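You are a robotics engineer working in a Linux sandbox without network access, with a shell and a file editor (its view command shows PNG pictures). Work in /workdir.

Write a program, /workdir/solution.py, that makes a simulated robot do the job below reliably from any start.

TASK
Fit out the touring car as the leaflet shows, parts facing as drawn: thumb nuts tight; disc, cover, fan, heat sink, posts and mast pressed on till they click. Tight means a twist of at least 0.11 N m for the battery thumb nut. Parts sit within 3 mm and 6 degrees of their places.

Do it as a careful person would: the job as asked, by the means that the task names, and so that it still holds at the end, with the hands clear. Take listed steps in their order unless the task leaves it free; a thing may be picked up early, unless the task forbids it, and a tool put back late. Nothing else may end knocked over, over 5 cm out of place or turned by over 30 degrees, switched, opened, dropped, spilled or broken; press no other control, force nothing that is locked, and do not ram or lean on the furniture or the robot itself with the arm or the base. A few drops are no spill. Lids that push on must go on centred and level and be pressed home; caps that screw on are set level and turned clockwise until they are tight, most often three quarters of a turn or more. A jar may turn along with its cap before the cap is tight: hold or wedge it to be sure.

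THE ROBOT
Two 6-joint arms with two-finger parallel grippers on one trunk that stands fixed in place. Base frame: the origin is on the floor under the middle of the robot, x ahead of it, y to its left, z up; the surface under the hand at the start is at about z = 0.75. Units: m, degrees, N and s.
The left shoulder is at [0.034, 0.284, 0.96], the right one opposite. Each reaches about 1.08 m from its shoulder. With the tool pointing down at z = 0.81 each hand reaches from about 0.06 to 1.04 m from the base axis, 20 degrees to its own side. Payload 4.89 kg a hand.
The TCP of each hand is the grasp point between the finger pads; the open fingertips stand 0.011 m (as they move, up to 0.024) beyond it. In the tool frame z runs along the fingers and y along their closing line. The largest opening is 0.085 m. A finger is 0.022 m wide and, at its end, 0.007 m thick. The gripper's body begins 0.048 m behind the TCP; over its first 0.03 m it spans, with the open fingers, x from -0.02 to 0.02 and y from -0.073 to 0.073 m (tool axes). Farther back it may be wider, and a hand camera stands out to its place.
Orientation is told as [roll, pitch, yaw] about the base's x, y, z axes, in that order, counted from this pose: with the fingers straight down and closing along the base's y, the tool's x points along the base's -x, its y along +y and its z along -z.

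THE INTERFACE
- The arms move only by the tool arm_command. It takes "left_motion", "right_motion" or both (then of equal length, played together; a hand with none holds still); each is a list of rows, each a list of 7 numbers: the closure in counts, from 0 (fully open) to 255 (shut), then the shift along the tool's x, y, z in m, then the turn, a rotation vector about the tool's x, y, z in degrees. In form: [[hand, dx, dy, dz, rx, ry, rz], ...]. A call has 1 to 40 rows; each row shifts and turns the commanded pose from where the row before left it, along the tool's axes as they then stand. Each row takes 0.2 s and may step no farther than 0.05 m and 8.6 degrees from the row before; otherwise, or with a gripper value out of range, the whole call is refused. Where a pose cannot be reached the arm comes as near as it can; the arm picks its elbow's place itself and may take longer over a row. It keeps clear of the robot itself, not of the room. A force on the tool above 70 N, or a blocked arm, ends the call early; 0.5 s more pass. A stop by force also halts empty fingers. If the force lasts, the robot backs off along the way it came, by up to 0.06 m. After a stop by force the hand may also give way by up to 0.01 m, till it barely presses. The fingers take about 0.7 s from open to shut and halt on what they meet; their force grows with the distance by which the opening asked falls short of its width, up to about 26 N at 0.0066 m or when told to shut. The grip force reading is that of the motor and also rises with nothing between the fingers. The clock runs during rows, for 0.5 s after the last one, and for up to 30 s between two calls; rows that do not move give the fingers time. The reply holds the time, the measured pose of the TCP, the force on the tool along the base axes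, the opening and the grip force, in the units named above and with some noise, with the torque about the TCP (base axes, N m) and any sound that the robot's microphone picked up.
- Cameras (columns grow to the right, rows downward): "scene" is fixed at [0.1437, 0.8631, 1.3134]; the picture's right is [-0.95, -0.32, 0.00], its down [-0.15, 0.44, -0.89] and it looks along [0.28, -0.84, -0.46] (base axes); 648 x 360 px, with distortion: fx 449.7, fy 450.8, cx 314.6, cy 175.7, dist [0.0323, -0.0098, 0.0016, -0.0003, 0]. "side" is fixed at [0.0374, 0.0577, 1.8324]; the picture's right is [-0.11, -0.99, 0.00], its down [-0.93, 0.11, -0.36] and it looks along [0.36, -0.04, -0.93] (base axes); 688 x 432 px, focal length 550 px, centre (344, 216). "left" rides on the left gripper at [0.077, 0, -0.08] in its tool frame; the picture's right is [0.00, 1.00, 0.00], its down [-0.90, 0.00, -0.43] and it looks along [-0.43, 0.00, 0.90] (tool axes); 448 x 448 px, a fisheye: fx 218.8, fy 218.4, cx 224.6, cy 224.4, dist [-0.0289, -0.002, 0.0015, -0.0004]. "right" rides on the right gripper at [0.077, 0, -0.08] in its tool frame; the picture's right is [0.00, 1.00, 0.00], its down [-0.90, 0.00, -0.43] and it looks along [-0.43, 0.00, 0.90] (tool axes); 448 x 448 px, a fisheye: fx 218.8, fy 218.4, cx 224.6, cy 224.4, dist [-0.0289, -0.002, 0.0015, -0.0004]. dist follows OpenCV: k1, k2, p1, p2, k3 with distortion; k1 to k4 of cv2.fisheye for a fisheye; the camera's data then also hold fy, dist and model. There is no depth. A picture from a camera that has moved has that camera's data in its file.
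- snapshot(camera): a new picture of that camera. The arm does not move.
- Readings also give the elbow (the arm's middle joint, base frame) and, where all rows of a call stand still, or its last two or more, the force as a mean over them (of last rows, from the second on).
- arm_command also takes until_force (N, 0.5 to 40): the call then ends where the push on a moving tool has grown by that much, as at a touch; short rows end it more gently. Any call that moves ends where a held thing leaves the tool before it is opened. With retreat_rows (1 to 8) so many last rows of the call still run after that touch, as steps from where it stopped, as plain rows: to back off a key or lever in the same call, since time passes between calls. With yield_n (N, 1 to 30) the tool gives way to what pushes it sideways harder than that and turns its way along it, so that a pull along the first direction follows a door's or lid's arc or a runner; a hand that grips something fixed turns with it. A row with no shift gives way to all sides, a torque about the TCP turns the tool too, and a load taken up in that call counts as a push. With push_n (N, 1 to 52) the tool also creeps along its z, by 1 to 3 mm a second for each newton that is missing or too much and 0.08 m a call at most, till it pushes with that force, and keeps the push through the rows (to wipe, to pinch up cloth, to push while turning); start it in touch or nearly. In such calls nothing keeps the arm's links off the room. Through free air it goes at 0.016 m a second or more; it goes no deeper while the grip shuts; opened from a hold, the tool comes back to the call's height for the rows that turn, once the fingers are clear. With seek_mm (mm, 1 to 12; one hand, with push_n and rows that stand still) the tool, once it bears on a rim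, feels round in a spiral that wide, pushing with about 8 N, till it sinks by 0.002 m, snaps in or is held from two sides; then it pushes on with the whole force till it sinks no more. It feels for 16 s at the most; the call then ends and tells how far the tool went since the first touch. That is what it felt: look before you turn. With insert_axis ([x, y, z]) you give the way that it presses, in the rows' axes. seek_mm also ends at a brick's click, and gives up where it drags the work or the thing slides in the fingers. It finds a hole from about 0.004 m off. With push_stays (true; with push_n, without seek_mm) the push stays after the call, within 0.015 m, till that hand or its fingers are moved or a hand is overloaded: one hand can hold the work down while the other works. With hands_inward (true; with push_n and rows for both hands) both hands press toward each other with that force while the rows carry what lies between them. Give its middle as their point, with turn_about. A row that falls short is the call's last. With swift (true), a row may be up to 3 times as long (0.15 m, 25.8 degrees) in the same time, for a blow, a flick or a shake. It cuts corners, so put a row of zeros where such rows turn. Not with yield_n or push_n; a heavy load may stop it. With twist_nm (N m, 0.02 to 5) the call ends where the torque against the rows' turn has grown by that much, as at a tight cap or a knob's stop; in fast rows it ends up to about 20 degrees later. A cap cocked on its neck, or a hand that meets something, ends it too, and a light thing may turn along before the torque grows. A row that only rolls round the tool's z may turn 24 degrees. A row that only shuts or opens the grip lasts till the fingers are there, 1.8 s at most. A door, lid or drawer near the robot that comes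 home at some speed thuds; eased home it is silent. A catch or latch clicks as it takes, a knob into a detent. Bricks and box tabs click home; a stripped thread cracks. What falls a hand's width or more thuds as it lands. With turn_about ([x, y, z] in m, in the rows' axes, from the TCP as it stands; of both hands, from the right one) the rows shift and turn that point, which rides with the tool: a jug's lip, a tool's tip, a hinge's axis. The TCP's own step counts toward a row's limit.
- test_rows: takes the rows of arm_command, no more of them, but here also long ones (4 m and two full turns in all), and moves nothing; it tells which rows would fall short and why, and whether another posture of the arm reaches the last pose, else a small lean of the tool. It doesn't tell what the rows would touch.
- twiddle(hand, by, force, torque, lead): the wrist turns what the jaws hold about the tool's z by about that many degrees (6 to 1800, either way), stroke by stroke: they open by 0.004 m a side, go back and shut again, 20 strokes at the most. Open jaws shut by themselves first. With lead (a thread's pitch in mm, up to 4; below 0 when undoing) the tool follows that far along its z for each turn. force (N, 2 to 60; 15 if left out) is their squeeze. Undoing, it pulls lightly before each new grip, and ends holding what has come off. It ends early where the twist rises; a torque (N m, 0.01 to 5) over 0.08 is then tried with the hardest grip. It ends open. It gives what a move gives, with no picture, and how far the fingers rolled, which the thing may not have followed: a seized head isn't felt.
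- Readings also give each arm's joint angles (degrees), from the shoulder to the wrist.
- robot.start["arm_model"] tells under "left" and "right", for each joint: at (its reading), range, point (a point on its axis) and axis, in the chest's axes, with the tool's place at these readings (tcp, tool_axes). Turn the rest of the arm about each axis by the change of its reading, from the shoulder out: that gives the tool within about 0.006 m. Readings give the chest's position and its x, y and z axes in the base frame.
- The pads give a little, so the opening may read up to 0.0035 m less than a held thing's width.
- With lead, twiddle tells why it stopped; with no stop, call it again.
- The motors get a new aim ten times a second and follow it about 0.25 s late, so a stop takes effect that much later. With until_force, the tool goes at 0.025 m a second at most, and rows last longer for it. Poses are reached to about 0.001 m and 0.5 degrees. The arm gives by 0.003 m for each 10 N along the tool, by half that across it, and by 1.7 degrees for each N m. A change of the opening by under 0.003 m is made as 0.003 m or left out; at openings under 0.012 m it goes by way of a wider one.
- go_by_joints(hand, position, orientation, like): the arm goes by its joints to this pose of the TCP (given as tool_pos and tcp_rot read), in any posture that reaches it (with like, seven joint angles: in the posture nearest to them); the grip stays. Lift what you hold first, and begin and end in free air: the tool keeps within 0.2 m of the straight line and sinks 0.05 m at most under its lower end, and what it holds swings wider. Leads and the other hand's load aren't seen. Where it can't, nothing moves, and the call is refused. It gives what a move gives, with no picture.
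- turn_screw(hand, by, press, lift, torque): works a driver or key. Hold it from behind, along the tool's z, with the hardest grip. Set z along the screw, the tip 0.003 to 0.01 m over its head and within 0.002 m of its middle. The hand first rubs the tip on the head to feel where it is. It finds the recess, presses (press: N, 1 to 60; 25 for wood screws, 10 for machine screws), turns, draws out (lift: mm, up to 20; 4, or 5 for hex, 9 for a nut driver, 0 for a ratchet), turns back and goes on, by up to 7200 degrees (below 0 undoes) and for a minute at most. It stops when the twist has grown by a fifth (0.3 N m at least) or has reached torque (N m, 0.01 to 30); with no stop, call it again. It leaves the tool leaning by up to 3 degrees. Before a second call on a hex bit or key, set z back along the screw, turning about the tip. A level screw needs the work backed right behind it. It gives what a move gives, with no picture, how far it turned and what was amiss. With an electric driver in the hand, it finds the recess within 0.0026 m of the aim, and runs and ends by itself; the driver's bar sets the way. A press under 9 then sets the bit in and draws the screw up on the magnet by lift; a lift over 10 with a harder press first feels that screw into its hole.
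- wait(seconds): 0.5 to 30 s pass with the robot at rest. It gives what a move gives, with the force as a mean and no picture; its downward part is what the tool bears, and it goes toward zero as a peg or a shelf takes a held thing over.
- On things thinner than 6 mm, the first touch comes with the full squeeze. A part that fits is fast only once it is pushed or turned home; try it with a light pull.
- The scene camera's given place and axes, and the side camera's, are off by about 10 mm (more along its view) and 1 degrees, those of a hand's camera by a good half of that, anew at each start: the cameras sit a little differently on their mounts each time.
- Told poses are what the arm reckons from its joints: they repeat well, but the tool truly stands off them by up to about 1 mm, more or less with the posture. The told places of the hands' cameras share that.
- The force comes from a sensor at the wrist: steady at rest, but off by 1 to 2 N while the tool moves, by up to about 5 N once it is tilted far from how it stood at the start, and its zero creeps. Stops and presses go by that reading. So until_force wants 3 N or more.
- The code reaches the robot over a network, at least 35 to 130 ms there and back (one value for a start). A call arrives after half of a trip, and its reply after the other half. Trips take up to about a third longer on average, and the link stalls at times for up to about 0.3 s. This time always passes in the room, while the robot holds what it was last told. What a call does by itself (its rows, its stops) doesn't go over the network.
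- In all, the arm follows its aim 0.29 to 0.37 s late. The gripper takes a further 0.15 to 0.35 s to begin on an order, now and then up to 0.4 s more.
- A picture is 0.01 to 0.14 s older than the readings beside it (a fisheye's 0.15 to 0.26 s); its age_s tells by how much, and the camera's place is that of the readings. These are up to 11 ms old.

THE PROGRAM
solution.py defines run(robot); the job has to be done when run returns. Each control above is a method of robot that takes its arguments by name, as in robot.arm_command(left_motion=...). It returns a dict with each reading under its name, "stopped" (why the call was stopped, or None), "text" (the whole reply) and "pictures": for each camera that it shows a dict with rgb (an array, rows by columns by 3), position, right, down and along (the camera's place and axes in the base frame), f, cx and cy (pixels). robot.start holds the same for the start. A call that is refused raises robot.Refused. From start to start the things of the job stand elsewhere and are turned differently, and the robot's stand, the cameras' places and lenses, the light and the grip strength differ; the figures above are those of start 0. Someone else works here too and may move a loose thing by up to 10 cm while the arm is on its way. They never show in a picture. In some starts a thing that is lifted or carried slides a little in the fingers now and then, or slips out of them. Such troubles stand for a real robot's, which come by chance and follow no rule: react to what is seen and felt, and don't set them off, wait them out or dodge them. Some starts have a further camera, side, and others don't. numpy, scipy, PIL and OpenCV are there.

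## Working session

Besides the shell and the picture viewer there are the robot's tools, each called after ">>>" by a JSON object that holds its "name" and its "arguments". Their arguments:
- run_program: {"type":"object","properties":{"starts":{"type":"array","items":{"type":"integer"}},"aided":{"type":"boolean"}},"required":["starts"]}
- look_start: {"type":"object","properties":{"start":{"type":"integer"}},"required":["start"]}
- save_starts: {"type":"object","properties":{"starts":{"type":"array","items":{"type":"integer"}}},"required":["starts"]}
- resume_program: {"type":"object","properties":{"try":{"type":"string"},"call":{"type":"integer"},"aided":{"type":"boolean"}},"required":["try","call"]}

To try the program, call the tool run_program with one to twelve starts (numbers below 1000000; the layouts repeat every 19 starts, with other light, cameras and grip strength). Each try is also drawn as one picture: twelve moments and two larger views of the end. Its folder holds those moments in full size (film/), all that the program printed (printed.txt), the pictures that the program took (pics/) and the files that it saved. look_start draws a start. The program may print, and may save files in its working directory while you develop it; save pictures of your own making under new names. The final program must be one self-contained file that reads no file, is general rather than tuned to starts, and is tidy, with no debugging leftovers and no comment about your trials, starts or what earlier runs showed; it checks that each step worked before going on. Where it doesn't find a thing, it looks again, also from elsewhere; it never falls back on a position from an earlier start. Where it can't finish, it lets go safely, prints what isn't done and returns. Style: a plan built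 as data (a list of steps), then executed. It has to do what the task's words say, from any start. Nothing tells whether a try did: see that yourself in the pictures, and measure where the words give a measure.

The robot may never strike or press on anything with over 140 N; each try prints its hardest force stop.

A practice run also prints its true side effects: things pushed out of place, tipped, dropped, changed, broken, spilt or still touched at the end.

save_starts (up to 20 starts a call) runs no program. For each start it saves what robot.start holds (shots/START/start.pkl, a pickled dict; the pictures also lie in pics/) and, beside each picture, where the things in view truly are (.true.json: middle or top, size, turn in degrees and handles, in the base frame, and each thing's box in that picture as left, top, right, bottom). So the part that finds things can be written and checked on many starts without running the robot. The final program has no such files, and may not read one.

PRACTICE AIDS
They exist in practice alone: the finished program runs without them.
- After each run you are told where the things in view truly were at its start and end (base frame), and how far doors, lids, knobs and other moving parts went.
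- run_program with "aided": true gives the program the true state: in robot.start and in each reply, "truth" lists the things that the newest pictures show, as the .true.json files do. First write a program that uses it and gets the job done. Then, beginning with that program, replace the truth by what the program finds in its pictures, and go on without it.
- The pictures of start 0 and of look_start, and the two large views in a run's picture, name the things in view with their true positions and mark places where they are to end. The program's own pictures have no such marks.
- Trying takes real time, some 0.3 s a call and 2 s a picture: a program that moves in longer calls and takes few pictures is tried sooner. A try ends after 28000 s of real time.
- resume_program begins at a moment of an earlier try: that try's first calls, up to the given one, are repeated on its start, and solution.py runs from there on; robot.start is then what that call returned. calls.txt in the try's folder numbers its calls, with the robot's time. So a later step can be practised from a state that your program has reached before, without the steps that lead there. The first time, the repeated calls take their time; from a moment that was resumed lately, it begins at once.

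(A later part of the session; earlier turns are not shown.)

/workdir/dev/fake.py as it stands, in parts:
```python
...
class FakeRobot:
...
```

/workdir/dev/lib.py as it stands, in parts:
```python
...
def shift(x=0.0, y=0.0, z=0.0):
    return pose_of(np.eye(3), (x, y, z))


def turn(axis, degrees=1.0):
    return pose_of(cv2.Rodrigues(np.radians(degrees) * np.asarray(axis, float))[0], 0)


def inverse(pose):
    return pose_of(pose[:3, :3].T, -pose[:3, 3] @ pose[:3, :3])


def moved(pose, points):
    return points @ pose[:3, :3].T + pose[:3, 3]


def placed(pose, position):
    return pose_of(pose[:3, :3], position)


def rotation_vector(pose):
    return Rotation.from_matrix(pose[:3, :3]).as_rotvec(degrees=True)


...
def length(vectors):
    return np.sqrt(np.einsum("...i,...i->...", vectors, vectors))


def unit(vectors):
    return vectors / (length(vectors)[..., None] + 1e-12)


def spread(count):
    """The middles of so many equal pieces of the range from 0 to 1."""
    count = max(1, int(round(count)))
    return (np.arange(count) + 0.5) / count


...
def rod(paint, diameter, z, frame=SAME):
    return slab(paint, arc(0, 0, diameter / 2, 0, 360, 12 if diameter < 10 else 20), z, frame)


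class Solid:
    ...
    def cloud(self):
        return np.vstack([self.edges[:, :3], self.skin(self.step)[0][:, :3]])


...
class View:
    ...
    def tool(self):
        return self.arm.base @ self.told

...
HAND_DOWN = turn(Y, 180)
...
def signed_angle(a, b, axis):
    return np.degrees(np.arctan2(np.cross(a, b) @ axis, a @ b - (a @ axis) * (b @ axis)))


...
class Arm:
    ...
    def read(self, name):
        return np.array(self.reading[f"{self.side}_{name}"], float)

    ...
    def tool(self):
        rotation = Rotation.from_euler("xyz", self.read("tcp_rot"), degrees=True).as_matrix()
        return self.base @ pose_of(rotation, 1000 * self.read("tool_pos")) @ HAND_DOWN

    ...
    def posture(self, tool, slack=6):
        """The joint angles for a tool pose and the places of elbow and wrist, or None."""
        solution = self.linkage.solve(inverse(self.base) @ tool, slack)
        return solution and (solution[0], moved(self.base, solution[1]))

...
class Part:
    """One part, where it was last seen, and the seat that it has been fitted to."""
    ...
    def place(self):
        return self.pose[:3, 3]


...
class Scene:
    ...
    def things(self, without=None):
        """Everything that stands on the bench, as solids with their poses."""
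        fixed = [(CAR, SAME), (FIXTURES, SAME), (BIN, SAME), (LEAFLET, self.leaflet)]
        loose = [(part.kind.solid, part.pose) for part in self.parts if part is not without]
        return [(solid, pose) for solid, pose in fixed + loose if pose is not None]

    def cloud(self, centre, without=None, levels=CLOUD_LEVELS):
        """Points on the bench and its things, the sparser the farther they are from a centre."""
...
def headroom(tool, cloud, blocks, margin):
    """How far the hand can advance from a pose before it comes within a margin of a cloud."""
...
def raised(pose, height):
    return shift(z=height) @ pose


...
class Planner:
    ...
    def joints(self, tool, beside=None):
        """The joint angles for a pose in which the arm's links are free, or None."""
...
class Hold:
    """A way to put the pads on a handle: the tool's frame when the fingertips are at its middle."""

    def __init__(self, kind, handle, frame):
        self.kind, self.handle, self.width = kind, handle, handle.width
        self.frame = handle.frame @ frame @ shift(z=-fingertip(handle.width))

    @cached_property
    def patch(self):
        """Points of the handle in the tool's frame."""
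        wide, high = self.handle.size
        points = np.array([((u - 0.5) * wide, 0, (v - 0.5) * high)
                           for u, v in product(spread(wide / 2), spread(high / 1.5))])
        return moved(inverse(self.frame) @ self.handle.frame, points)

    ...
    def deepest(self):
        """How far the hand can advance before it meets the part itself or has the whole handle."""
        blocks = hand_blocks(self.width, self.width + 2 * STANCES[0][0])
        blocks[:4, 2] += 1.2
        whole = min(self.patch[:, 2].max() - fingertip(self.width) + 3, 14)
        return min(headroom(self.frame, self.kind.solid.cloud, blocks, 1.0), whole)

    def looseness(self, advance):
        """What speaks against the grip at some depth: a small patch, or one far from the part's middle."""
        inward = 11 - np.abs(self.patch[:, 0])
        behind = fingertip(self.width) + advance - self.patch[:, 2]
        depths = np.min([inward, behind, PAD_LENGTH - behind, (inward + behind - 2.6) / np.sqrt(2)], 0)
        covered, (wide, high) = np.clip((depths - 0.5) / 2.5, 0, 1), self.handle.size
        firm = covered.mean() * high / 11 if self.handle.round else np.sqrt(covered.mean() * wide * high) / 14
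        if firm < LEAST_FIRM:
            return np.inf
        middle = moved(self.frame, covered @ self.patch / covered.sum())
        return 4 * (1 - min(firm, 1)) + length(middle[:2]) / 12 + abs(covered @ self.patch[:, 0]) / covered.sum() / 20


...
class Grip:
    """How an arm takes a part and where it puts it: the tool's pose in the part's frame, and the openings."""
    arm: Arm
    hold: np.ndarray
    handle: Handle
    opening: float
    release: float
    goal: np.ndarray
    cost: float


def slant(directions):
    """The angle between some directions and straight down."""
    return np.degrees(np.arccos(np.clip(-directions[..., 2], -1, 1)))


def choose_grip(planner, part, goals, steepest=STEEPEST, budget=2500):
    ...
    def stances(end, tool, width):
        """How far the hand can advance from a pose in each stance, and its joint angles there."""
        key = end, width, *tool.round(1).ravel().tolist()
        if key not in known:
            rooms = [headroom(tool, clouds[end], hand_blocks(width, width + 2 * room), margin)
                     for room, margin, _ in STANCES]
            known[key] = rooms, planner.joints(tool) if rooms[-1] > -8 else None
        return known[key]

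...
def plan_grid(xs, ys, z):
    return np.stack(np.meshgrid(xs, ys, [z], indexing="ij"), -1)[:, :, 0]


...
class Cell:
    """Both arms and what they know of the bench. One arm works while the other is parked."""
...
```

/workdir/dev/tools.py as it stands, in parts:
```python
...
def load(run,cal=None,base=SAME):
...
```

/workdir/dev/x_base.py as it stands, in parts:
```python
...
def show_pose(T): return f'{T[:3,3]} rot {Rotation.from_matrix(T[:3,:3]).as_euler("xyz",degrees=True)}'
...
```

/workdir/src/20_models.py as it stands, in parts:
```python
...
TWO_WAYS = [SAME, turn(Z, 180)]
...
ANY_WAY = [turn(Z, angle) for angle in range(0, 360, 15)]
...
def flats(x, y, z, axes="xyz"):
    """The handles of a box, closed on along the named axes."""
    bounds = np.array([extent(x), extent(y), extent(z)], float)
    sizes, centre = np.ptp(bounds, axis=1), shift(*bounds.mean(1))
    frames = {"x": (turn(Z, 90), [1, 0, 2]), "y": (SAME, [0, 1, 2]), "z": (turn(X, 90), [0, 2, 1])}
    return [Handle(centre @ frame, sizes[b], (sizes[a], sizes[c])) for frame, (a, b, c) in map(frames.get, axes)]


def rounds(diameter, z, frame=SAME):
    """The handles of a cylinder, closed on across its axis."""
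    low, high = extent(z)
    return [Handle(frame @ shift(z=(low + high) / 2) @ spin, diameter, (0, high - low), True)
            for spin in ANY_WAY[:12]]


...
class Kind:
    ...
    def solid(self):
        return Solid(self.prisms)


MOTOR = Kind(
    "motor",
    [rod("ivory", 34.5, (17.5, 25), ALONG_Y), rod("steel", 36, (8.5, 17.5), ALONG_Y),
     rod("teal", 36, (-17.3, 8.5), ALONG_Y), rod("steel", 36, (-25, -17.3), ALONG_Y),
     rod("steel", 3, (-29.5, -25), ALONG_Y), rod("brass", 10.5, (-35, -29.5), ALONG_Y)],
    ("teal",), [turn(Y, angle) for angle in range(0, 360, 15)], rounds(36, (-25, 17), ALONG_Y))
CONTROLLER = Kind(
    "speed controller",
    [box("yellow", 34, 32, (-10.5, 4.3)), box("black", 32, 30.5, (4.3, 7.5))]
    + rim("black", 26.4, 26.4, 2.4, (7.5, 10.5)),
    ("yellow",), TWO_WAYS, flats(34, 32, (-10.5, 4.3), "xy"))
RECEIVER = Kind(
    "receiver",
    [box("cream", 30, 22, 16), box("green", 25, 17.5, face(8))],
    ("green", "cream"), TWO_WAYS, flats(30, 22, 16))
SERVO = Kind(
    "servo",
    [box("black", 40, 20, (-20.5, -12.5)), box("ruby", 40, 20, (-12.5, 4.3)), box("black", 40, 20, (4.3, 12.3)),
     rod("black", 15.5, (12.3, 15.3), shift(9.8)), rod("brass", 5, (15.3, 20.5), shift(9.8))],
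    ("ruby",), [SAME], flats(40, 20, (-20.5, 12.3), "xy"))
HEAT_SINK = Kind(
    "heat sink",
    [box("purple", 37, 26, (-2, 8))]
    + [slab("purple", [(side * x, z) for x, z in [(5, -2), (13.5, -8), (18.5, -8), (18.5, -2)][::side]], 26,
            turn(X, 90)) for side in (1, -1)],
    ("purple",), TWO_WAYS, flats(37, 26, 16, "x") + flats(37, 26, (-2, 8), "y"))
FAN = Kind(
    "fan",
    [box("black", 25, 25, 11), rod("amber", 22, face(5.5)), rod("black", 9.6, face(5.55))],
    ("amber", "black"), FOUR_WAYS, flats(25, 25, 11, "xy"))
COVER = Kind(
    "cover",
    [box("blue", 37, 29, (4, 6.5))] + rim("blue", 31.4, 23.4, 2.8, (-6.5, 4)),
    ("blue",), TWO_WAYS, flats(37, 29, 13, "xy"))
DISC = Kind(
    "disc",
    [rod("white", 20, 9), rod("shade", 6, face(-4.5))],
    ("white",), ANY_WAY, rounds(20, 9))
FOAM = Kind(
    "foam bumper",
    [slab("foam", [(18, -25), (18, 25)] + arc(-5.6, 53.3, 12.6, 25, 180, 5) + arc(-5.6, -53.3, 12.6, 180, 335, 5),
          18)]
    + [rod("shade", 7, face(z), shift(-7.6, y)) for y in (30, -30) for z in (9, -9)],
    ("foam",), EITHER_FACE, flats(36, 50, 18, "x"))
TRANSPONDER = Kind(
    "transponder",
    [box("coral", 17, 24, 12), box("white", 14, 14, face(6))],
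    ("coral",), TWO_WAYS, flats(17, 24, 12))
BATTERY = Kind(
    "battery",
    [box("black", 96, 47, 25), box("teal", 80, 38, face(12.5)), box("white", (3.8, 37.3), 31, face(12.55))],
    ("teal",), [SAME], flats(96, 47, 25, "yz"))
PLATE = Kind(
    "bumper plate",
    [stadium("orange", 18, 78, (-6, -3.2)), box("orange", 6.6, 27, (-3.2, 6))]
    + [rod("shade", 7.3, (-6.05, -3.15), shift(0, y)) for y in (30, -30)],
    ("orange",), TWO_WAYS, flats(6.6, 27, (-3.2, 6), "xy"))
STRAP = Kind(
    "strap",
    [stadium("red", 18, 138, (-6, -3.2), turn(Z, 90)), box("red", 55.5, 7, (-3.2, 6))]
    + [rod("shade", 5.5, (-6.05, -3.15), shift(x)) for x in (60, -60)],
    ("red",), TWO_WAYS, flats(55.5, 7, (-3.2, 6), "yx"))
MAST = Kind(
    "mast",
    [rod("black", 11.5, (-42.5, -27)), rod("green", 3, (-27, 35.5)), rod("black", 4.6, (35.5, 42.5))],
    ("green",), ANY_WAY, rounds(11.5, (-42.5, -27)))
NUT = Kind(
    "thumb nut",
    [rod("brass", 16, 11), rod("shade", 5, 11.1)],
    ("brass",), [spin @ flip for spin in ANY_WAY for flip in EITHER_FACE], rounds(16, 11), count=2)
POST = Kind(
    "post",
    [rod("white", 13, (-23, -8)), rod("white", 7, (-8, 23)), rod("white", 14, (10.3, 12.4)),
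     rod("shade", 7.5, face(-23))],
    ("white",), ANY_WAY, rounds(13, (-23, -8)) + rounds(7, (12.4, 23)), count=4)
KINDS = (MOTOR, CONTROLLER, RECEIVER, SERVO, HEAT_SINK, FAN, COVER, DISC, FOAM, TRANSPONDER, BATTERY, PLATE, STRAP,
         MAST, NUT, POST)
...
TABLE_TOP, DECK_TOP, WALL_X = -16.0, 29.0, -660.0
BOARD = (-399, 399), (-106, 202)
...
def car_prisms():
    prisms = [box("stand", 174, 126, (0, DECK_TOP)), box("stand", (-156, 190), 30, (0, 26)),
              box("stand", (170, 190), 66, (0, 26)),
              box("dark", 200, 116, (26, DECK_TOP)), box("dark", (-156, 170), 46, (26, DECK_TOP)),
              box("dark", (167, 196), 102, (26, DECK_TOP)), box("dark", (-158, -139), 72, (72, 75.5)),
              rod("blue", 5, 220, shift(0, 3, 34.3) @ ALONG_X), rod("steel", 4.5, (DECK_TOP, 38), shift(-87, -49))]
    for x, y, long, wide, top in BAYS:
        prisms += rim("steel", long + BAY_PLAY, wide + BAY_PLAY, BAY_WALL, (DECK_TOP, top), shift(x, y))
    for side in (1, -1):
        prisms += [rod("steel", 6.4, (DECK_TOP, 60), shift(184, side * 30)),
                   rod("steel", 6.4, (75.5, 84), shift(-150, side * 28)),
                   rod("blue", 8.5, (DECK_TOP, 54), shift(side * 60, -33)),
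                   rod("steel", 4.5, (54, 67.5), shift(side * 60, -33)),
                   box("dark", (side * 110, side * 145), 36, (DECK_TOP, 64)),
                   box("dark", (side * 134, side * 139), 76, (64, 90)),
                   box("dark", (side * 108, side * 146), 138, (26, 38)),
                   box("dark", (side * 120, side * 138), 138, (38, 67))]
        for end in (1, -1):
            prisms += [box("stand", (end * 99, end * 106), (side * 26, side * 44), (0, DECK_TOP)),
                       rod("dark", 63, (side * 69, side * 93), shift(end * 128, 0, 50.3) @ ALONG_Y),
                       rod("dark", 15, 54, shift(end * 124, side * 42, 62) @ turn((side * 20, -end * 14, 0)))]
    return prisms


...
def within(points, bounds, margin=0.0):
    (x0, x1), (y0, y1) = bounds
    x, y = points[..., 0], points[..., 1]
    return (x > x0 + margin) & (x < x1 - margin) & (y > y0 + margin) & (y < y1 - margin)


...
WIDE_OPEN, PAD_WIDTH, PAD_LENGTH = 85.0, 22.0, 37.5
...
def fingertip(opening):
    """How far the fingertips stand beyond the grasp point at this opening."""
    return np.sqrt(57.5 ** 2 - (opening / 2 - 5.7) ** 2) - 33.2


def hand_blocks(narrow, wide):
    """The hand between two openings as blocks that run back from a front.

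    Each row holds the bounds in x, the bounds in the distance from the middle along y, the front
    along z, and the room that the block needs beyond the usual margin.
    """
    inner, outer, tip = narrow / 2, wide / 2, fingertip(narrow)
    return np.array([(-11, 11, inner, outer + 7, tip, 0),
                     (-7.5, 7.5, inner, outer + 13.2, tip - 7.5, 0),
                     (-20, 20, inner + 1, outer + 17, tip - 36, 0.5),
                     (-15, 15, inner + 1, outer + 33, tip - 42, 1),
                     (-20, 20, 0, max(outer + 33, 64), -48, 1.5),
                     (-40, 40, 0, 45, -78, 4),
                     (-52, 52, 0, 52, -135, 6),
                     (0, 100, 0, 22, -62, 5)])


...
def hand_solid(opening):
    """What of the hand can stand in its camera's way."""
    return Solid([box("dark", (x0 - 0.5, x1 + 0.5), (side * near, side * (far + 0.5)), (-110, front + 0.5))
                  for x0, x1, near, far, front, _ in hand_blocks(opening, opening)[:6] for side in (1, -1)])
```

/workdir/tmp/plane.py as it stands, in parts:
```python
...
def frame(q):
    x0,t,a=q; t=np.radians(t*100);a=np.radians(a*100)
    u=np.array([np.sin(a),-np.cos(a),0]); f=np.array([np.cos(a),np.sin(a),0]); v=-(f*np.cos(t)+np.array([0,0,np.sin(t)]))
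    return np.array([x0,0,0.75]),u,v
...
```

>>> {"name": "run_program", "arguments": {"starts": [0]}}

```text
start 0: the program ran to its end; ended at 174 s after 95 calls; force stops 0; side effects: none; picture: runs/012_start0/film.png
truly, at the start (base frame, m): car servo middle [0.689, 0.243, 0.77], turned -32.0 degrees; car receiver middle [0.327, 0.227, 0.767], turned -120.0 degrees; car speed controller middle [0.476, 0.236, 0.776], turned 165.0 degrees; car motor middle [0.356, -0.333, 0.784], turned 85.0 degrees; race battery middle [0.308, -0.175, 0.77], turned 81.0 degrees; battery strap middle [0.383, -0.1, 0.772], turned -90.0 degrees; foam bumper middle [0.644, 0.064, 0.775], turned 176.0 degrees; bumper plate middle [0.37, 0.078, 0.772], turned 65.0 degrees; lap transponder middle [0.386, -0.204, 0.772], turned 82.0 degrees; servo disc middle [0.495, 0.366, 0.77], turned -45.0 degrees; receiver cover middle [0.64, 0.322, 0.772], turned 32.0 degrees; cooling fan middle [0.634, 0.21, 0.771], turned 129.0 degrees; motor heat sink middle [0.68, -0.313, 0.758], turned 4.0 degrees; battery thumb nut middle [0.428, -0.17, 0.771], turned -119.0 degrees; battery thumb nut middle [0.558, -0.216, 0.771], turned -80.0 degrees; body shell post middle [0.449, 0.379, 0.773], turned -12.0 degrees
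truly, at the end (base frame, m): car servo middle [0.689, 0.243, 0.77], turned -32.0 degrees; car receiver middle [0.327, 0.227, 0.767], turned -118.0 degrees; car speed controller middle [0.476, 0.236, 0.776], turned 165.0 degrees; car motor middle [0.356, -0.334, 0.784], turned 85.0 degrees; race battery middle [0.307, -0.175, 0.77], turned 81.0 degrees; battery strap middle [0.383, -0.1, 0.772], turned -90.0 degrees; foam bumper middle [0.644, 0.064, 0.775], turned 176.0 degrees; bumper plate middle [0.37, 0.078, 0.772], turned 65.0 degrees; lap transponder middle [0.386, -0.204, 0.772], turned 82.0 degrees; servo disc middle [0.495, 0.366, 0.77], turned -45.0 degrees; receiver cover middle [0.64, 0.322, 0.772], turned 32.0 degrees; cooling fan middle [0.634, 0.21, 0.771], turned 129.0 degrees; motor heat sink middle [0.68, -0.313, 0.758], turned 4.0 degrees; battery thumb nut middle [0.428, -0.17, 0.771], turned -119.0 degrees; battery thumb nut middle [0.558, -0.216, 0.771], turned -80.0 degrees; body shell post middle [0.449, 0.379, 0.773], turned -12.0 degrees
0, 1.0]]
stopped in row 13 (left hand): the force on the tool changed by as much as was asked; the commanded pose now lies on the row's line, as far along as the tool got
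-90 39.5 3:5.0 7:11.6 12:12.9 18:12.7 24:12.6 30:12.8 36:18.6 40:19.1 44:23.2 48:29.8 52:31.5 56:33.0
t: 62.6
left_tool_pos: [0.5427, 0.1739, 0.8774]
left_tcp_rot: [0.1, -0.1, 89.9]
left_contact_force: [0.1, 0.9, 0.2]
left_torque: [0.06, 0.03, 0.0]
left_width: 0.0204
left_finger_force: 0.1
left_joint angles: [12.7, 16.6, 0.0, 112.5, 129.0, 90.1, 102.6]
left_elbow: [0.1769, 0.386, 1.367]
right_tool_pos: [0.3296, -0.3498, 1.1707]
right_tcp_rot: [0.0, 0.0, 0.0]
right_contact_force: [0.3, 0.2, -0.4]
right_torque: [-0.05, 0.03, 0.0]
right_width: 0.0851
right_finger_force: 0.1
right_joint angles: [-14.1, -33.5, 0.0, 109.0, 75.4, 90.0, -14.2]
right_elbow: [-0.1661, -0.3559, 1.314]
left joints allow a turn about the tool's z of: [270.0, -70.0]
chest position: [0.0, -0.0, 0.9599]
chest axes: [[1.0, 0.0, 0.0], [0.0, 1.0, 0.0], [0.0, 0.0, 1.0]]
stopped in row 9 (left hand): the force on the tool changed by as much as was asked; the commanded pose now lies on the row's line, as far along as the tool got
0 20.4 3:10.0 7:10.2 12:10.2 18:10.1 24:10.1 30:16.6 36:16.6 40:16.6 44:16.7 48:16.5 52:16.7 56:16.5
t: 110.2
left_tool_pos: [0.5436, 0.174, 0.8766]
left_tcp_rot: [0.3, 0.1, -89.9]
left_contact_force: [0.2, 0.6, -0.4]
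left_torque: [0.04, 0.02, -0.01]
left_width: 0.0204
left_finger_force: 0.1
left_joint angles: [12.8, 16.7, 0.0, 112.7, 129.7, 90.2, -77.1]
left_elbow: [0.177, 0.386, 1.367]
right_tool_pos: [0.3296, -0.3498, 1.1707]
right_tcp_rot: [0.0, 0.0, 0.0]
right_contact_force: [0.1, 0.5, -0.1]
right_torque: [-0.08, 0.01, 0.01]
right_width: 0.0851
right_finger_force: 0.1
right_joint angles: [-14.1, -33.5, 0.0, 109.0, 75.4, 90.0, -14.2]
right_elbow: [-0.1661, -0.3559, 1.314]
left joints allow a turn about the tool's z of: [90.0, -250.0]
chest position: [0.0, -0.0, 0.9599]
chest axes: [[1.0, 0.0, 0.0], [0.0, 1.0, 0.0], [0.0, 0.0, 1.0]]
stopped in row 9 (left hand): the force on the tool changed by as much as was asked; the commanded pose now lies on the row's line, as far along as the tool got
180 20.4 3:10.1 7:10.2 12:10.0 18:10.1
(184,0,29):28.9/1N (136.5,0,90):89.2/0N (184,30,60):60.0/0N (128,81,81.8):81.8/1N (124,42,89):86.5/0N (60,-33,67.5):68.0/0N (0,-33,29):29.0/0N (0,3,36.8):37.9/0N (-87,-49,38):38.8/1N (-150,28,84):85.2/0N (-150,0,75.5):88.5/0N (-136.5,0,90):89.2/1N (-120,0,64):64.0/1N 173.5
```

```bash
cd /workdir
python3 - <<'EOF'
p='/workdir/src/20_models.py'; s=open(p).read()
s=s.replace('''                     (-7.5, 7.5, inner, outer + 13.2, tip - 7.5, 0),
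                     (-20, 20, inner + 1, outer + 17, tip - 36, 0.5),
                     (-15, 15, inner + 1, outer + 33, tip - 42, 1),
                     (-20, 20, 0, max(outer + 33, 64), -48, 1.5),
''','''                     (-7.5, 7.5, inner, outer + 13.6, tip - 4, 0),
                     (-18, 18, inner + 1, outer + 24, tip - 37, 0),
                     (-15, 15, inner + 1, outer + 34, tip - 44, 0),
                     (-15, 15, inner + 1, min(outer + 39, 74), tip - 55, 0.5),
                     (-20, 20, 0, max(outer + 33, 64), -48, 1.5),
''').replace("hand_blocks(opening, opening)[:6]","hand_blocks(opening, opening)[:7]")
s=s.replace('rod("steel", 4.5, (DECK_TOP, 38), shift(-87, -49))','rod("steel", 4.5, (DECK_TOP, 38.8), shift(-87, -49))').replace('(75.5, 84)','(75.5, 85.2)').replace('(54, 67.5)','(54, 68)').replace('76, (64, 90))','76, (64, 89.3))')
s=s.replace('flats(34, 32, (-10.5, 4.3), "xy"))','flats(34, 32, (-10.5, 4.3), "xy") + flats(32, 30, 21, "z"))')
s=s.replace('flats(25, 25, 11, "xy"))','flats(25, 25, 11))').replace('flats(37, 29, 13, "xy"))','flats(37, 29, 13))')
s=s.replace('("white",), ANY_WAY, rounds(20, 9))','("white",), ANY_WAY, rounds(20, 9) + flats(15, 15, 9, "z"))')
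s=s.replace('rounds(16, 11), count=2)','rounds(16, 11) + flats(12, 12, 11, "z"),\n    count=2)')
s=s.replace('flats(36, 50, 18, "x"))','flats(36, 50, 18, "xz"))')
s=s.replace('rounds(13, (-23, -8)) + rounds(7, (12.4, 23)), count=4)','rounds(13, (-23, -8)) + rounds(7, (12.4, 23)) + flats(8, 8, 46, "z"), count=4)')
s=s.replace('rounds(11.5, (-42.5, -27)))','rounds(11.5, (-42.5, -27)) + rounds(4.6, (-27, 20)))')
s=s.replace('flats(6.6, 27, (-3.2, 6), "xy"))','flats(6.6, 27, (-3.2, 6), "xy"))')
open(p,'w').write(s)
EOF
cat > src/52_grips.py <<'EOF'
# ---------------------------------------------------------------------------------------------
# Choosing grips
# ---------------------------------------------------------------------------------------------

# The room between each finger and the part, the margin round the hand, and what that stance costs.
STANCES = (5.0, 3.0, 0.0), (3.5, 1.5, 0.6), (2.2, 0.6, 1.8)
STEEPEST, LEAST_FIRM = 66.0, 0.33


class Hold:
    """A way to put the pads on a handle: the tool's frame when the fingertips are at its middle."""

    def __init__(self, kind, handle, frame):
        self.kind, self.handle, self.width = kind, handle, handle.width
        self.frame = handle.frame @ frame @ shift(z=-fingertip(handle.width))

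    @cached_property
    def patch(self):
        """Points of the handle in the tool's frame."""
        wide, high = self.handle.size
        x, z = np.meshgrid((spread(min(wide / 2, 16)) - 0.5) * wide, (spread(min(high / 1.5, 16)) - 0.5) * high)
        return moved(inverse(self.frame) @ self.handle.frame, np.c_[x.ravel(), 0 * x.ravel(), z.ravel()])

    @cached_property
    def deepest(self):
        """How far the hand can advance before it meets the part itself or has the whole handle."""
        blocks = hand_blocks(self.width, self.width + 2 * STANCES[0][0])
        blocks[:5, 2] += 1.2
        whole = min(self.patch[:, 2].max() - fingertip(self.width) + 3, 14)
        return min(headroom(self.frame, self.kind.solid.cloud, blocks, 1.0), whole)

    def looseness(self, advance):
        """What speaks against the grip at some depth: a small patch, or one far from the part's middle."""
        inward = PAD_WIDTH / 2 - np.abs(self.patch[:, 0])
        behind = fingertip(self.width) + advance - self.patch[:, 2]
        depths = np.min([inward, behind, PAD_LENGTH - behind, (inward + behind - 2.6) / np.sqrt(2)], 0)
        covered, (wide, high) = np.clip((depths - 0.5) / 2.5, 0, 1), self.handle.size
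        firm = covered.mean() * high / 11 if self.handle.round else np.sqrt(covered.mean() * wide * high) / 14
        if firm < LEAST_FIRM:
            return np.inf
        middle = covered @ self.patch / covered.sum()
        return 4 * (1 - min(firm, 1)) + length(moved(self.frame, middle)[:2]) / 12 + abs(middle[0]) / 20


@lru_cache(maxsize=2)
def holds_of(kind):
    holds = [Hold(kind, handle, turn(Y, angle) @ flip @ shift(aside)) for handle, angle, flip, aside in
             product(kind.handles, range(0, 360, 15), TWO_WAYS, (0, 4, -4, 8, -8, 14, -14))]
    return np.array(holds), np.array([hold.frame[:3, :3] for hold in holds])


def slant(directions):
    """The angle between some directions and straight down."""
    return np.degrees(np.arccos(np.clip(-directions[..., 2], -1, 1)))


def awkwardness(tools, steepest=STEEPEST):
    """What it costs to hold the hand turned in these ways."""
    slants, rolls = slant(tools[..., :3, 2]), np.abs(slant(tools[..., :3, 1]) - 90)
    return np.where((slants < steepest) & (rolls < 40), slants / 60 + rolls / 30, np.inf)


def tilt_of(kind, rotations):
    """How far a part is from standing as it does on the car, whichever way it faces."""
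    ups = np.array([like[:3, 2] for like in kind.turns])
    return np.degrees(np.arccos(np.clip((rotations[..., 2, :3] @ ups.T).max(-1), -1, 1)))


def squared(kind, pose):
    """The like pose of a part in which its x axis is the most nearly level."""
    if len(kind.turns) < len(ANY_WAY):
        return pose
    axis = unit(rotation_vector(kind.turns[2]))
    level = np.cross(pose[:3, :3] @ axis, Z)
    return pose @ turn(axis, signed_angle(X, level @ pose[:3, :3], axis)) if length(level) > 0.2 else pose


class OnSeat:
    """The ways to bring a part to its seat: one for each of its like turns."""

    def __init__(self, kind, seat, steepest):
        self.poses, self.place, self.steepest = seat @ np.array(kind.turns), seat[:3, 3], steepest

    def costs(self, frames):
        return 2 * awkwardness(self.poses[:, None, :3, :3] @ frames, self.steepest)

    def pose(self, way, hold):
        return self.poses[way]


class OnSpot:
    """The ways to set a part down at a free place, the cheaper the nearer it gets to standing upright."""

    def __init__(self, part, place):
        self.kind, self.place, self.tilt = part.kind, place, tilt_of(part.kind, part.pose)
        corners = part.kind.solid.corners
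        foot = corners[corners[:, 2] < corners[:, 2].min() + 1]
        self.tipping = 0.6 * np.degrees(np.arctan(np.ptp(foot[:, :2], axis=0).min() / np.ptp(corners[:, 2])))
        self.ways = list(product((0.3, 4)[:1 + (self.tipping > 15)], range(-60, 46, 15), range(0, 360, 30)))
        self.tools = np.array([turn(Z, spin) @ HAND_DOWN @ turn(Y, -lean) for _, lean, spin in self.ways])

    def costs(self, frames):
        heights = np.einsum("wk,hjk->whj", self.tools[:, 2, :3], frames)[:, :, None].repeat(3, 2)
        tilts, askew = tilt_of(self.kind, heights), np.degrees(np.arccos(np.abs(heights[:, :, 2]).max(-1).clip(0, 1)))
        costs = np.select([tilts < self.tipping, (np.abs(tilts - 90) < 20) & (self.tilt > 110),
                           np.abs(tilts - self.tilt) < 25], [0, 7, 10], np.inf)
        return costs + askew / 12 + (awkwardness(self.tools) + [drop / 4 for drop, _, _ in self.ways])[:, None]

    def pose(self, way, hold):
        pose = placed(self.tools[way] @ inverse(hold.frame), self.place)
        return raised(pose, self.ways[way][0] + self.place[2] - moved(pose, self.kind.solid.corners)[:, 2].min())


@dataclass
class Grip:
    """How an arm takes a part and where it puts it: the tool's pose in the part's frame, and the openings."""
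    arm: Arm
    hold: np.ndarray
    handle: Handle
    opening: float
    release: float
    goal: np.ndarray
    cost: float


def choose_grip(planner, part, target, budget=3000):
    """The best grip by which an arm can take a part and bring it to a target, or None."""
    clouds = [planner.scene.cloud(place, part) for place in (part.place, target.place)]
    since, known, best = planner.arm.posture(planner.arm.tool, slack=-5)[0], {}, None

    def headrooms(end, tool, width):
        """How far the hand can advance from a pose in each stance, and its joint angles there."""
        key = end, width, *tool.round(1).ravel().tolist()
        if key not in known:
            rooms = [headroom(tool, clouds[end], hand_blocks(width, width + 2 * room), margin)
                     for room, margin, _ in STANCES]
            known[key] = rooms, planner.joints(tool) if rooms[-1] > -8 else None
        return known[key]

    holds, frames = holds_of(part.kind)
    costs = awkwardness(part.pose[:3, :3] @ frames)
    holds, frames, costs = (values[np.isfinite(costs)] for values in (holds, frames, costs))
    costs = costs + target.costs(frames)
    for index in np.flatnonzero(np.isfinite(costs).any(0)):
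        costs[:, index] += holds[index].looseness(holds[index].deepest)
    blocked = set()
    for way, index in zip(*np.unravel_index(np.argsort(costs, None, "stable"), costs.shape)):
        hold, cost = holds[index], costs[way, index]
        if cost >= (best.cost if best else np.inf) or len(known) > budget:
            break
        if index in blocked:
            continue
        takes, first = headrooms(0, part.pose @ hold.frame, hold.width)
        if first is None or hold.looseness(min(hold.deepest, takes[-1])) == np.inf:
            blocked.add(index)
            continue
        goal = target.pose(way, hold)
        puts, last = headrooms(1, goal @ hold.frame, hold.width)
        if last is None:
            continue
        cost += (np.abs(first - since).max() + np.abs(last - first).max()) / 1500 - hold.looseness(hold.deepest)
        for (take, (opening, _, cramp)), (put, (release, _, pinch)) in product(zip(takes, STANCES), zip(puts, STANCES)):
            advance = min(hold.deepest, take, put)
            total = cost + cramp + pinch + hold.looseness(advance)
            if total < (best.cost if best else np.inf):
                best = Grip(planner.arm, hold.frame @ shift(z=advance), hold.handle, hold.width + 2 * opening,
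                            hold.width + 2 * release, goal, total)
    return best


def free_spot(scene, part, columns):
    """The place on the board, within some bounds in x, that has the most room round it and is near a part."""
    spots = plan_grid(np.arange(*columns, 10), np.arange(*BOARD[1], 10), 0).reshape(-1, 3)
    spots = spots[within(spots, BOARD, part.kind.solid.radius + 8)]
    points = np.vstack([moved(pose, solid.cloud[::12]) for solid, pose in scene.things(part)])
    rooms = [(length(points[:, :2] - spot[:2]) - 0.3 * points[:, 2]).min() for spot in spots]
    return spots[np.argmax(np.minimum(rooms, part.kind.solid.radius + 60) - length(spots - part.place) / 25)]
EOF
cat > tmp/grip.py <<'EOF'
from fake import *
SEATS=[(MOTOR,shift(-73,32,47)),(CONTROLLER,shift(-25,36,39.5)),(RECEIVER,shift(21,36,37)),(SERVO,shift(72,36,49.5)),(HEAT_SINK,shift(-73,32,67)),(FAN,shift(-25,36,52.5)),(COVER,shift(21,36,42.5)),(DISC,shift(81.8,36,69.3)),(FOAM,shift(191.6,0,48)),(TRANSPONDER,shift(85,-36,35)),(BATTERY,shift(0,-33,41.5)),(PLATE,shift(184,0,53)),(STRAP,shift(0,-33,60)),(NUT,shift(60,-33,62.3)),(NUT,shift(-60,-33,62.3)),(MAST,shift(-87,-49,71.5)),(POST,shift(184,30,72.8)),(POST,shift(184,-30,72.8)),(POST,shift(-150,28,98.5)),(POST,shift(-150,-28,98.5))]
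def setup(r):
    R=FakeRobot(r); D=pickle.load(open(f'runs/008_start{r}/views.pkl','rb'))
    V=pickle.load(open(f'runs/010_start{r}/views.pkl','rb')); L=pickle.load(open(f'tmp/loc{r}.pkl','rb'))
    parts=[Part(KINDS[V['views'][i]['tag'][0]],L[i][0]) for i in L]
    for p in parts: p.pose=squared(p.kind,p.pose)
    c=Cell(R,Scene(parts,V['leaflet']))
    for a in c.arms: a.base,a.mount=D['arms'][a.side if r!=3 else 'left']
    return c
def gs(p,g): return f"c{g.cost:.1f} {slant((p.pose@g.hold)[:3,2]):.0f}/{slant((g.goal@g.hold)[:3,2]):.0f} w{g.handle.width:.0f}+{g.opening-g.handle.width:.0f}/{g.release-g.handle.width:.0f}"
if __name__=='__main__':
  for r in map(int,sys.argv[1:]):
    c=setup(r); out=[]; t0=time.time()
    for k,S in SEATS:
        P=[p for p in c.scene.parts if p.kind is k and p.seat is None]
        if not P: continue
        p=P[0]; t=time.time(); s=f"{k.name[:4]}({tilt_of(k,p.pose):.0f})"
        for n in range(4):
            arm=c.arms[int(p.place[0]<-100)]
            g=choose_grip(c.planners[arm],p,OnSeat(k,S,3 if k is NUT else STEEPEST))
            if g and (g.cost<6 or n>1): s+=' '+gs(p,g); break
            g=choose_grip(c.planners[arm],p,OnSpot(p,free_spot(c.scene,p,(-380,0) if arm.side=='right' else (-100,380))))
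            if not g: s+=f' NONE {p.place.round()}'; break
            s+=f' >{gs(p,g)}({tilt_of(k,g.goal):.0f})'; p.pose=g.goal
            if 1<tilt_of(k,g.goal)<45: p.pose=shift(*g.goal[:2,3],-k.solid.corners[:,2].min())@turn(Z,20)
            p.pose=squared(k,p.pose)
        if n or g is None or g.cost>3.5: out.append(s+(f' {time.time()-t:.0f}s' if time.time()-t>3 else ''))
        p.pose=p.seat=S
    print(r,f'{time.time()-t0:.0f}s',' | '.join(out))
EOF
./all2 tmp/grip.py "1 5 7 9 3" "12 14 16 17 18"
```

```text
1 24s moto(0) c3.7 15/15 w36+10/7 | spee(1) >c0.7 1/0 w34+7/10(0) c1.3 0/0 w32+10/10 | rece(48) >c1.7 18/30 w22+10/10(0) c1.2 0/0 w22+10/10 | fan(90) >c4.3 45/15 w25+10/10(30) c1.5 0/0 w25+10/10 | bump(0) >c1.2 0/0 w7+10/10(0) >c1.0 0/0 w7+10/10(0) >c1.0 0/0 w7+10/10(0) >c1.0 0/0 w7+10/10(0) | post(90) >c12.2 0/0 w7+10/10(90) >c10.1 0/0 w13+10/10(90) >c10.1 0/0 w13+10/10(90) >c10.1 0/0 w13+10/10(90) 4s | post(89) >c10.1 1/0 w13+10/10(90) >c10.1 0/0 w13+10/10(90) >c10.1 0/0 w13+10/10(90) >c10.1 0/0 w13+10/10(90) 3s | post(89) >c10.1 1/0 w13+10/10(90) >c10.1 0/0 w13+10/10(90) >c10.1 0/0 w13+10/10(90) >c10.1 0/0 w13+10/10(90) 3s | post(89) c6.0 60/30 w7+7/10
5 21s moto(20) >c0.5 5/15 w36+10/10(0) c3.0 15/15 w36+10/7 | serv(90) >c2.1 30/60 w40+10/10(0) c0.1 0/0 w20+10/10 | tran(3) >c1.3 3/0 w17+10/10(0) c2.0 0/0 w24+10/7 | bump(16) >c1.6 16/0 w7+10/10(0) >c1.0 0/0 w7+10/10(0) >c1.0 0/0 w7+10/10(0) >c1.0 0/0 w7+10/10(0) | post(90) >c10.2 0/0 w13+10/10(90) >c10.1 0/0 w13+10/10(90) >c10.1 0/0 w13+10/10(90) >c10.1 0/0 w13+10/10(90) | post(89) >c11.1 14/15 w13+10/10(90) >c10.1 0/0 w13+10/10(90) >c10.1 0/0 w13+10/10(90) >c10.1 0/0 w13+10/10(90) 4s
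7 24s moto(0) c4.3 21/15 w36+7/7 | spee(1) >c1.7 16/15 w34+10/10(0) c1.3 0/0 w32+10/10 | foam(0) c3.6 0/0 w36+7/10 | tran(88) >c4.5 13/45 w17+10/10(30) c2.0 0/0 w24+10/7 | bump(0) >c1.0 0/0 w7+10/10(0) >c1.0 0/0 w7+10/10(0) >c1.0 0/0 w7+10/10(0) >c1.0 0/0 w7+10/10(0) | post(89) >c10.1 1/0 w13+10/10(90) >c10.1 0/0 w13+10/10(90) >c10.1 0/0 w13+10/10(90) >c10.1 0/0 w13+10/10(90) 4s | post(88) >c10.1 2/0 w13+10/10(90) >c5.7 60/30 w13+7/7(0) c1.2 0/0 w7+10/10 | post(89) >c12.0 1/0 w46+10/10(90) >c10.1 0/0 w13+10/10(90) >c10.1 0/0 w13+10/10(90) >c10.1 0/0 w13+10/10(90) | post(92) >c10.3 2/0 w13+10/10(90) >c10.1 0/0 w13+10/10(90) >c10.1 0/0 w13+10/10(90) >c10.1 0/0 w13+10/10(90) 3s
9 19s spee(89) >c4.3 14/45 w34+10/10(30) c1.3 0/0 w32+10/10 | disc(1) c3.8 16/15 w20+10/10 | foam(90) >c11.0 0/0 w18+10/10(90) >c10.4 0/0 w18+10/10(90) >c10.4 0/0 w18+10/10(90) >c10.4 0/0 w18+10/10(90) | bump(0) >c1.0 0/0 w7+10/10(0) >c1.0 0/0 w7+10/10(0) >c1.0 0/0 w7+10/10(0) >c1.0 0/0 w7+10/10(0) | post(89) >c10.9 1/0 w13+7/10(90) >c10.1 0/0 w13+10/10(90) >c10.1 0/0 w13+10/10(90) >c10.1 0/0 w13+10/10(90) 4s | post(89) >c10.2 1/0 w13+10/10(90) >c10.1 0/0 w13+10/10(90) >c10.1 0/0 w13+10/10(90) >c10.1 0/0 w13+10/10(90)
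3 18s rece(180) >c10.1 30/60 w22+10/10(90) >c3.1 30/45 w22+10/10(15) c1.2 0/0 w22+10/10 | foam(42) NONE [232. 214.   3.] | bump(21) >c1.7 21/0 w7+10/10(0) >c1.0 0/0 w7+10/10(0) >c1.0 0/0 w7+10/10(0) >c1.0 0/0 w7+10/10(0) | post(90) >c6.9 60/30 w13+4/7(0) c1.2 0/0 w7+10/10 | post(90) >c10.1 0/0 w13+10/10(90) >c10.1 0/0 w13+10/10(90) >c10.1 0/0 w13+10/10(90) >c10.1 0/0 w13+10/10(90) | post(89) >c6.2 59/30 w7+4/10(0) c1.2 0/0 w7+10/10 | post(89) >c13.5 1/0 w46+7/10(90) >c10.1 0/0 w13+10/10(90) >c10.1 0/0 w13+10/10(90) >c10.1 0/0 w13+10/10(90) 3s
12 30s moto(0) c5.7 33/30 w36+7/4 | rece(1) >c1.3 1/0 w30+10/10(0) c1.2 0/0 w22+10/10 | serv(88) >c2.1 28/60 w40+10/10(0) c0.1 0/0 w20+10/10 | fan(89) >c4.4 14/60 w25+10/10(15) c1.5 0/0 w25+10/10 | bump(123) NONE [  1. 229. -10.] | thum(3) >c4.8 48/45 w16+7/10(0) c1.4 0/0 w16+10/10 4s | thum(89) >c5.8 61/0 w16+7/10(30) c1.3 0/0 w16+10/10 3s | post(90) >c10.1 0/0 w13+10/10(90) >c10.1 0/0 w13+10/10(90) >c10.1 0/0 w13+10/10(90) >c10.1 0/0 w13+10/10(90) 4s | post(89) >c5.9 59/30 w13+7/7(0) c1.2 0/0 w7+10/10 | post(89) >c10.1 1/0 w13+10/10(90) >c10.1 0/0 w13+10/10(90) >c10.1 0/0 w13+10/10(90) >c10.1 0/0 w13+10/10(90) 3s | post(89) >c11.6 14/15 w13+7/10(90) >c10.1 0/0 w13+10/10(90) >c10.1 0/0 w13+10/10(90) >c10.1 0/0 w13+10/10(90) 3s
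14 31s spee(0) c4.1 15/15 w32+10/10 | rece(1) >c0.1 1/0 w30+10/10(0) c1.2 0/0 w22+10/10 | disc(179) >c12.6 1/0 w20+10/10(180) >c12.0 0/0 w20+10/10(180) >c12.0 0/0 w20+10/10(180) >c12.0 0/0 w20+10/10(180) 10s | foam(37) >c6.0 54/45 w36+7/10(0) c0.6 0/0 w36+10/10 | bump(0) >c1.1 0/0 w7+10/10(0) >c1.0 0/0 w7+10/10(0) >c1.0 0/0 w7+10/10(0) >c1.0 0/0 w7+10/10(0) | post(89) >c12.0 1/0 w13+4/10(90) >c10.1 0/0 w13+10/10(90) >c10.1 0/0 w13+10/10(90) >c10.1 0/0 w13+10/10(90) 5s | post(89) >c10.1 1/0 w13+10/10(90) >c10.1 0/0 w13+10/10(90) >c10.1 0/0 w13+10/10(90) >c10.1 0/0 w13+10/10(90) 3s | post(89) >c10.1 1/0 w13+10/10(90) >c10.1 0/0 w13+10/10(90) >c10.1 0/0 w13+10/10(90) >c10.1 0/0 w13+10/10(90)
16 26s spee(88) >c3.2 28/45 w34+10/10(15) c1.3 0/0 w32+10/10 | fan(0) c4.2 15/15 w25+10/10 | cove(1) NONE [163. -79.   6.] | tran(2) >c0.8 2/0 w17+10/10(0) c2.0 0/0 w24+10/7 | bump(1) >c3.4 1/0 w27+7/10(0) >c1.0 0/0 w7+10/10(0) >c1.0 0/0 w7+10/10(0) >c1.0 0/0 w7+10/10(0) | thum(2) >c4.1 28/30 w16+7/10(0) c1.4 0/0 w16+10/10 4s | post(90) >c10.1 0/0 w13+10/10(90) >c10.1 0/0 w13+10/10(90) >c10.1 0/0 w13+10/10(90) >c10.1 0/0 w13+10/10(90) 4s | post(87) >c6.9 57/30 w13+4/7(0) c1.2 0/0 w7+10/10 | post(89) >c12.2 1/0 w7+10/10(90) >c10.1 0/0 w13+10/10(90) >c10.1 0/0 w13+10/10(90) >c10.1 0/0 w13+10/10(90) 3s | post(89) >c10.2 1/0 w13+10/10(90) >c10.1 0/0 w13+10/10(90) >c10.1 0/0 w13+10/10(90) >c10.1 0/0 w13+10/10(90)
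17 23s rece(0) >c0.5 0/0 w30+10/10(0) c1.2 0/0 w22+10/10 | serv(92) >c15.3 2/0 w40+4/10(90) >c2.3 45/45 w40+10/10(0) c0.2 0/0 w20+10/10 | cove(1) NONE [180. -73.   6.] | bump(1) >c1.1 1/0 w7+10/10(0) >c1.0 0/0 w7+10/10(0) >c1.0 0/0 w7+10/10(0) >c1.0 0/0 w7+10/10(0) | thum(88) >c5.6 2/60 w16+10/10(30) c1.4 0/0 w16+10/10 | post(90) >c6.3 60/30 w7+4/10(0) c1.2 0/0 w7+10/10 | post(89) >c10.1 1/0 w13+10/10(90) >c10.1 0/0 w13+10/10(90) >c10.1 0/0 w13+10/10(90) >c10.1 0/0 w13+10/10(90) 4s | post(93) c5.5 64/30 w13+7/10 | post(88) >c10.1 2/0 w13+10/10(90) >c10.1 0/0 w13+10/10(90) >c10.1 0/0 w13+10/10(90) >c10.1 0/0 w13+10/10(90) 3s
18 19s serv(97) >c10.6 7/0 w40+10/10(90) >c3.0 30/45 w40+10/10(15) c0.1 0/0 w20+10/10 | disc(86) >c6.8 11/45 w20+10/10(30) c2.1 0/0 w20+10/10 3s | foam(0) NONE [151. 229.  -6.] | bump(1) >c1.6 1/0 w7+7/10(0) >c1.0 0/0 w7+10/10(0) >c1.0 0/0 w7+10/10(0) >c1.0 0/0 w7+10/10(0) | post(88) >c10.9 2/0 w13+7/10(90) >c10.1 0/0 w13+10/10(90) >c10.1 0/0 w13+10/10(90) >c10.1 0/0 w13+10/10(90) 3s | post(89) >c11.0 14/15 w13+10/10(90) >c5.7 60/30 w13+7/7(0) c1.2 0/0 w7+10/10 | post(60) c5.0 13/60 w7+10/10
```

```bash
cd /workdir && cat > tmp/t.py <<'EOF'
from grip import *
for r in (1,7):
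  c=setup(r); print('car at',show_pose(inverse(c.arms[0].base)))
  for name,place,arm in(('front L',(184,30,60),0),('front R',(184,-30,60),0),('rear L',(-150,28,86),0),('rear L',(-150,28,86),1),('rear R',(-150,-28,86),1),('spot',(280,100,8),0),('spot',(0,150,8),0),('spot',(-280,100,8),1)):
    a=c.arms[arm]; print(name,a.side,end=': ')
    for tilt in(-30,45,60,75,90):
        s=''
        for d in range(0,360,30):
            # body leans toward heading d
            T=placed(turn(Z,d+(180 if tilt>0 else 0))@turn(Y,-tilt)@HAND_DOWN@turn(Z,180),place)@shift(z=-20)
            if d==0 and r==1 and name=='front L' and tilt in(-30,60): print('[',T[:3,2].round(1),T[:3,0].round(1),']',end='')
            s+='+' if c.planners[a].joints(T) is not None else 'o' if a.posture(T) else '.'
        print(tilt,s,end='  ')
    print()
print(c.arms[0].linkage.points,c.arms[0].linkage.wrist,c.arms[0].linkage.tool[:3,3])
EOF
./py tmp/t.py
```

```text
car at [592.73  24.66 765.36] rot [-0.01  0.08 90.15]
front L left: [ [-0.5  0.  -0.9] [ 0.9  0.  -0.5] ]-30 +++++++++.++  45 +++.++++++++  [ [-0.9  0.  -0.5] [-0.5 -0.   0.9] ]60 +++.+++++o++  75 oo..o.++oo+o  90 o.....oooooo  
front R left: -30 +++++++++.++  45 +++.++++++++  60 +++.++++oo++  75 ooo.o.++.o+o  90 o.....oo..oo  
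rear L left: -30 ++++++++.+++  45 ++.++++..+++  60 ++.+++....++  75 o..o.+....++  90 ...........o  
rear L right: -30 ++++++++++.+  45 ++++++++++++  60 ++++++++++++  75 ++o..o+++o++  90 o.....oooo.o  
rear R right: -30 ++++++++++.+  45 ++++++++++++  60 ++++++++++++  75 ++o..o++o...  90 o.....ooo...  
spot left: -30 +++++++++.++  45 ++o.++++++++  60 ++o.o+++++oo  75 oo..o.oooooo  90 oo....oooooo  
spot left: -30 ++++++++.+++  45 ++.+++++++++  60 +o.o++++++++  75 o..o.ooooooo  90 o....ooooooo  
spot right: -30 +++++++++.++  45 +++.++++++++  60 ++o..+++++++  75 ooo..ooooooo  90 o....ooooooo  
car at [693.28 -24.64 766.58] rot [ 0.02  0.09 90.  ]
front L left: -30 +++++++++.++  45 ++++++++++++  60 ++o.++++..++  75 oo..o.+...+o  90 o.....o....o  
front R left: -30 +++++++++.++  45 +++.++++..++  60 ++o.+++...++  75 oo..o.+....o  90 o..........o  
rear L left: -30 ++++++....++  45 ++.++......+  60 ++.++......+  75 o..o+......+  90 ............  
rear L right: -30 +++++++++.++  45 +++.++++++++  60 +++.+++++..+  75 +.o..o+++...  90 o.....oo....  
rear R right: -30 +++++++++.++  45 +++.+++++..+  60 +++.+++++...  75 +.o..o++....  90 ......oo....  
spot left: -30 +++++++++.++  45 +++.++++++++  60 ++o.o+++++oo  75 oo..o.oooooo  90 o.....oooooo  
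spot left: -30 ++++++++.+++  45 ++.+++++++++  60 +o.o+++..+++  75 oo.oooo...oo  90 .....o....oo  
spot right: -30 +++++++++.++  45 +++.++++++++  60 ++o.o+++++++  75 o.o..ooooooo  90 o....ooooooo  
[[  59.63  419.92  960.2 ]
 [  18.28  288.21  960.2 ]
 [ 115.04  395.15 1380.9 ]
 [ 488.69  277.9  1363.  ]
 [ 450.64  156.78 1363.  ]
 [ 546.05  126.62 1263.  ]] [ 546.05  126.83 1363.06] [ 546.15  126.52 1121.  ]
```

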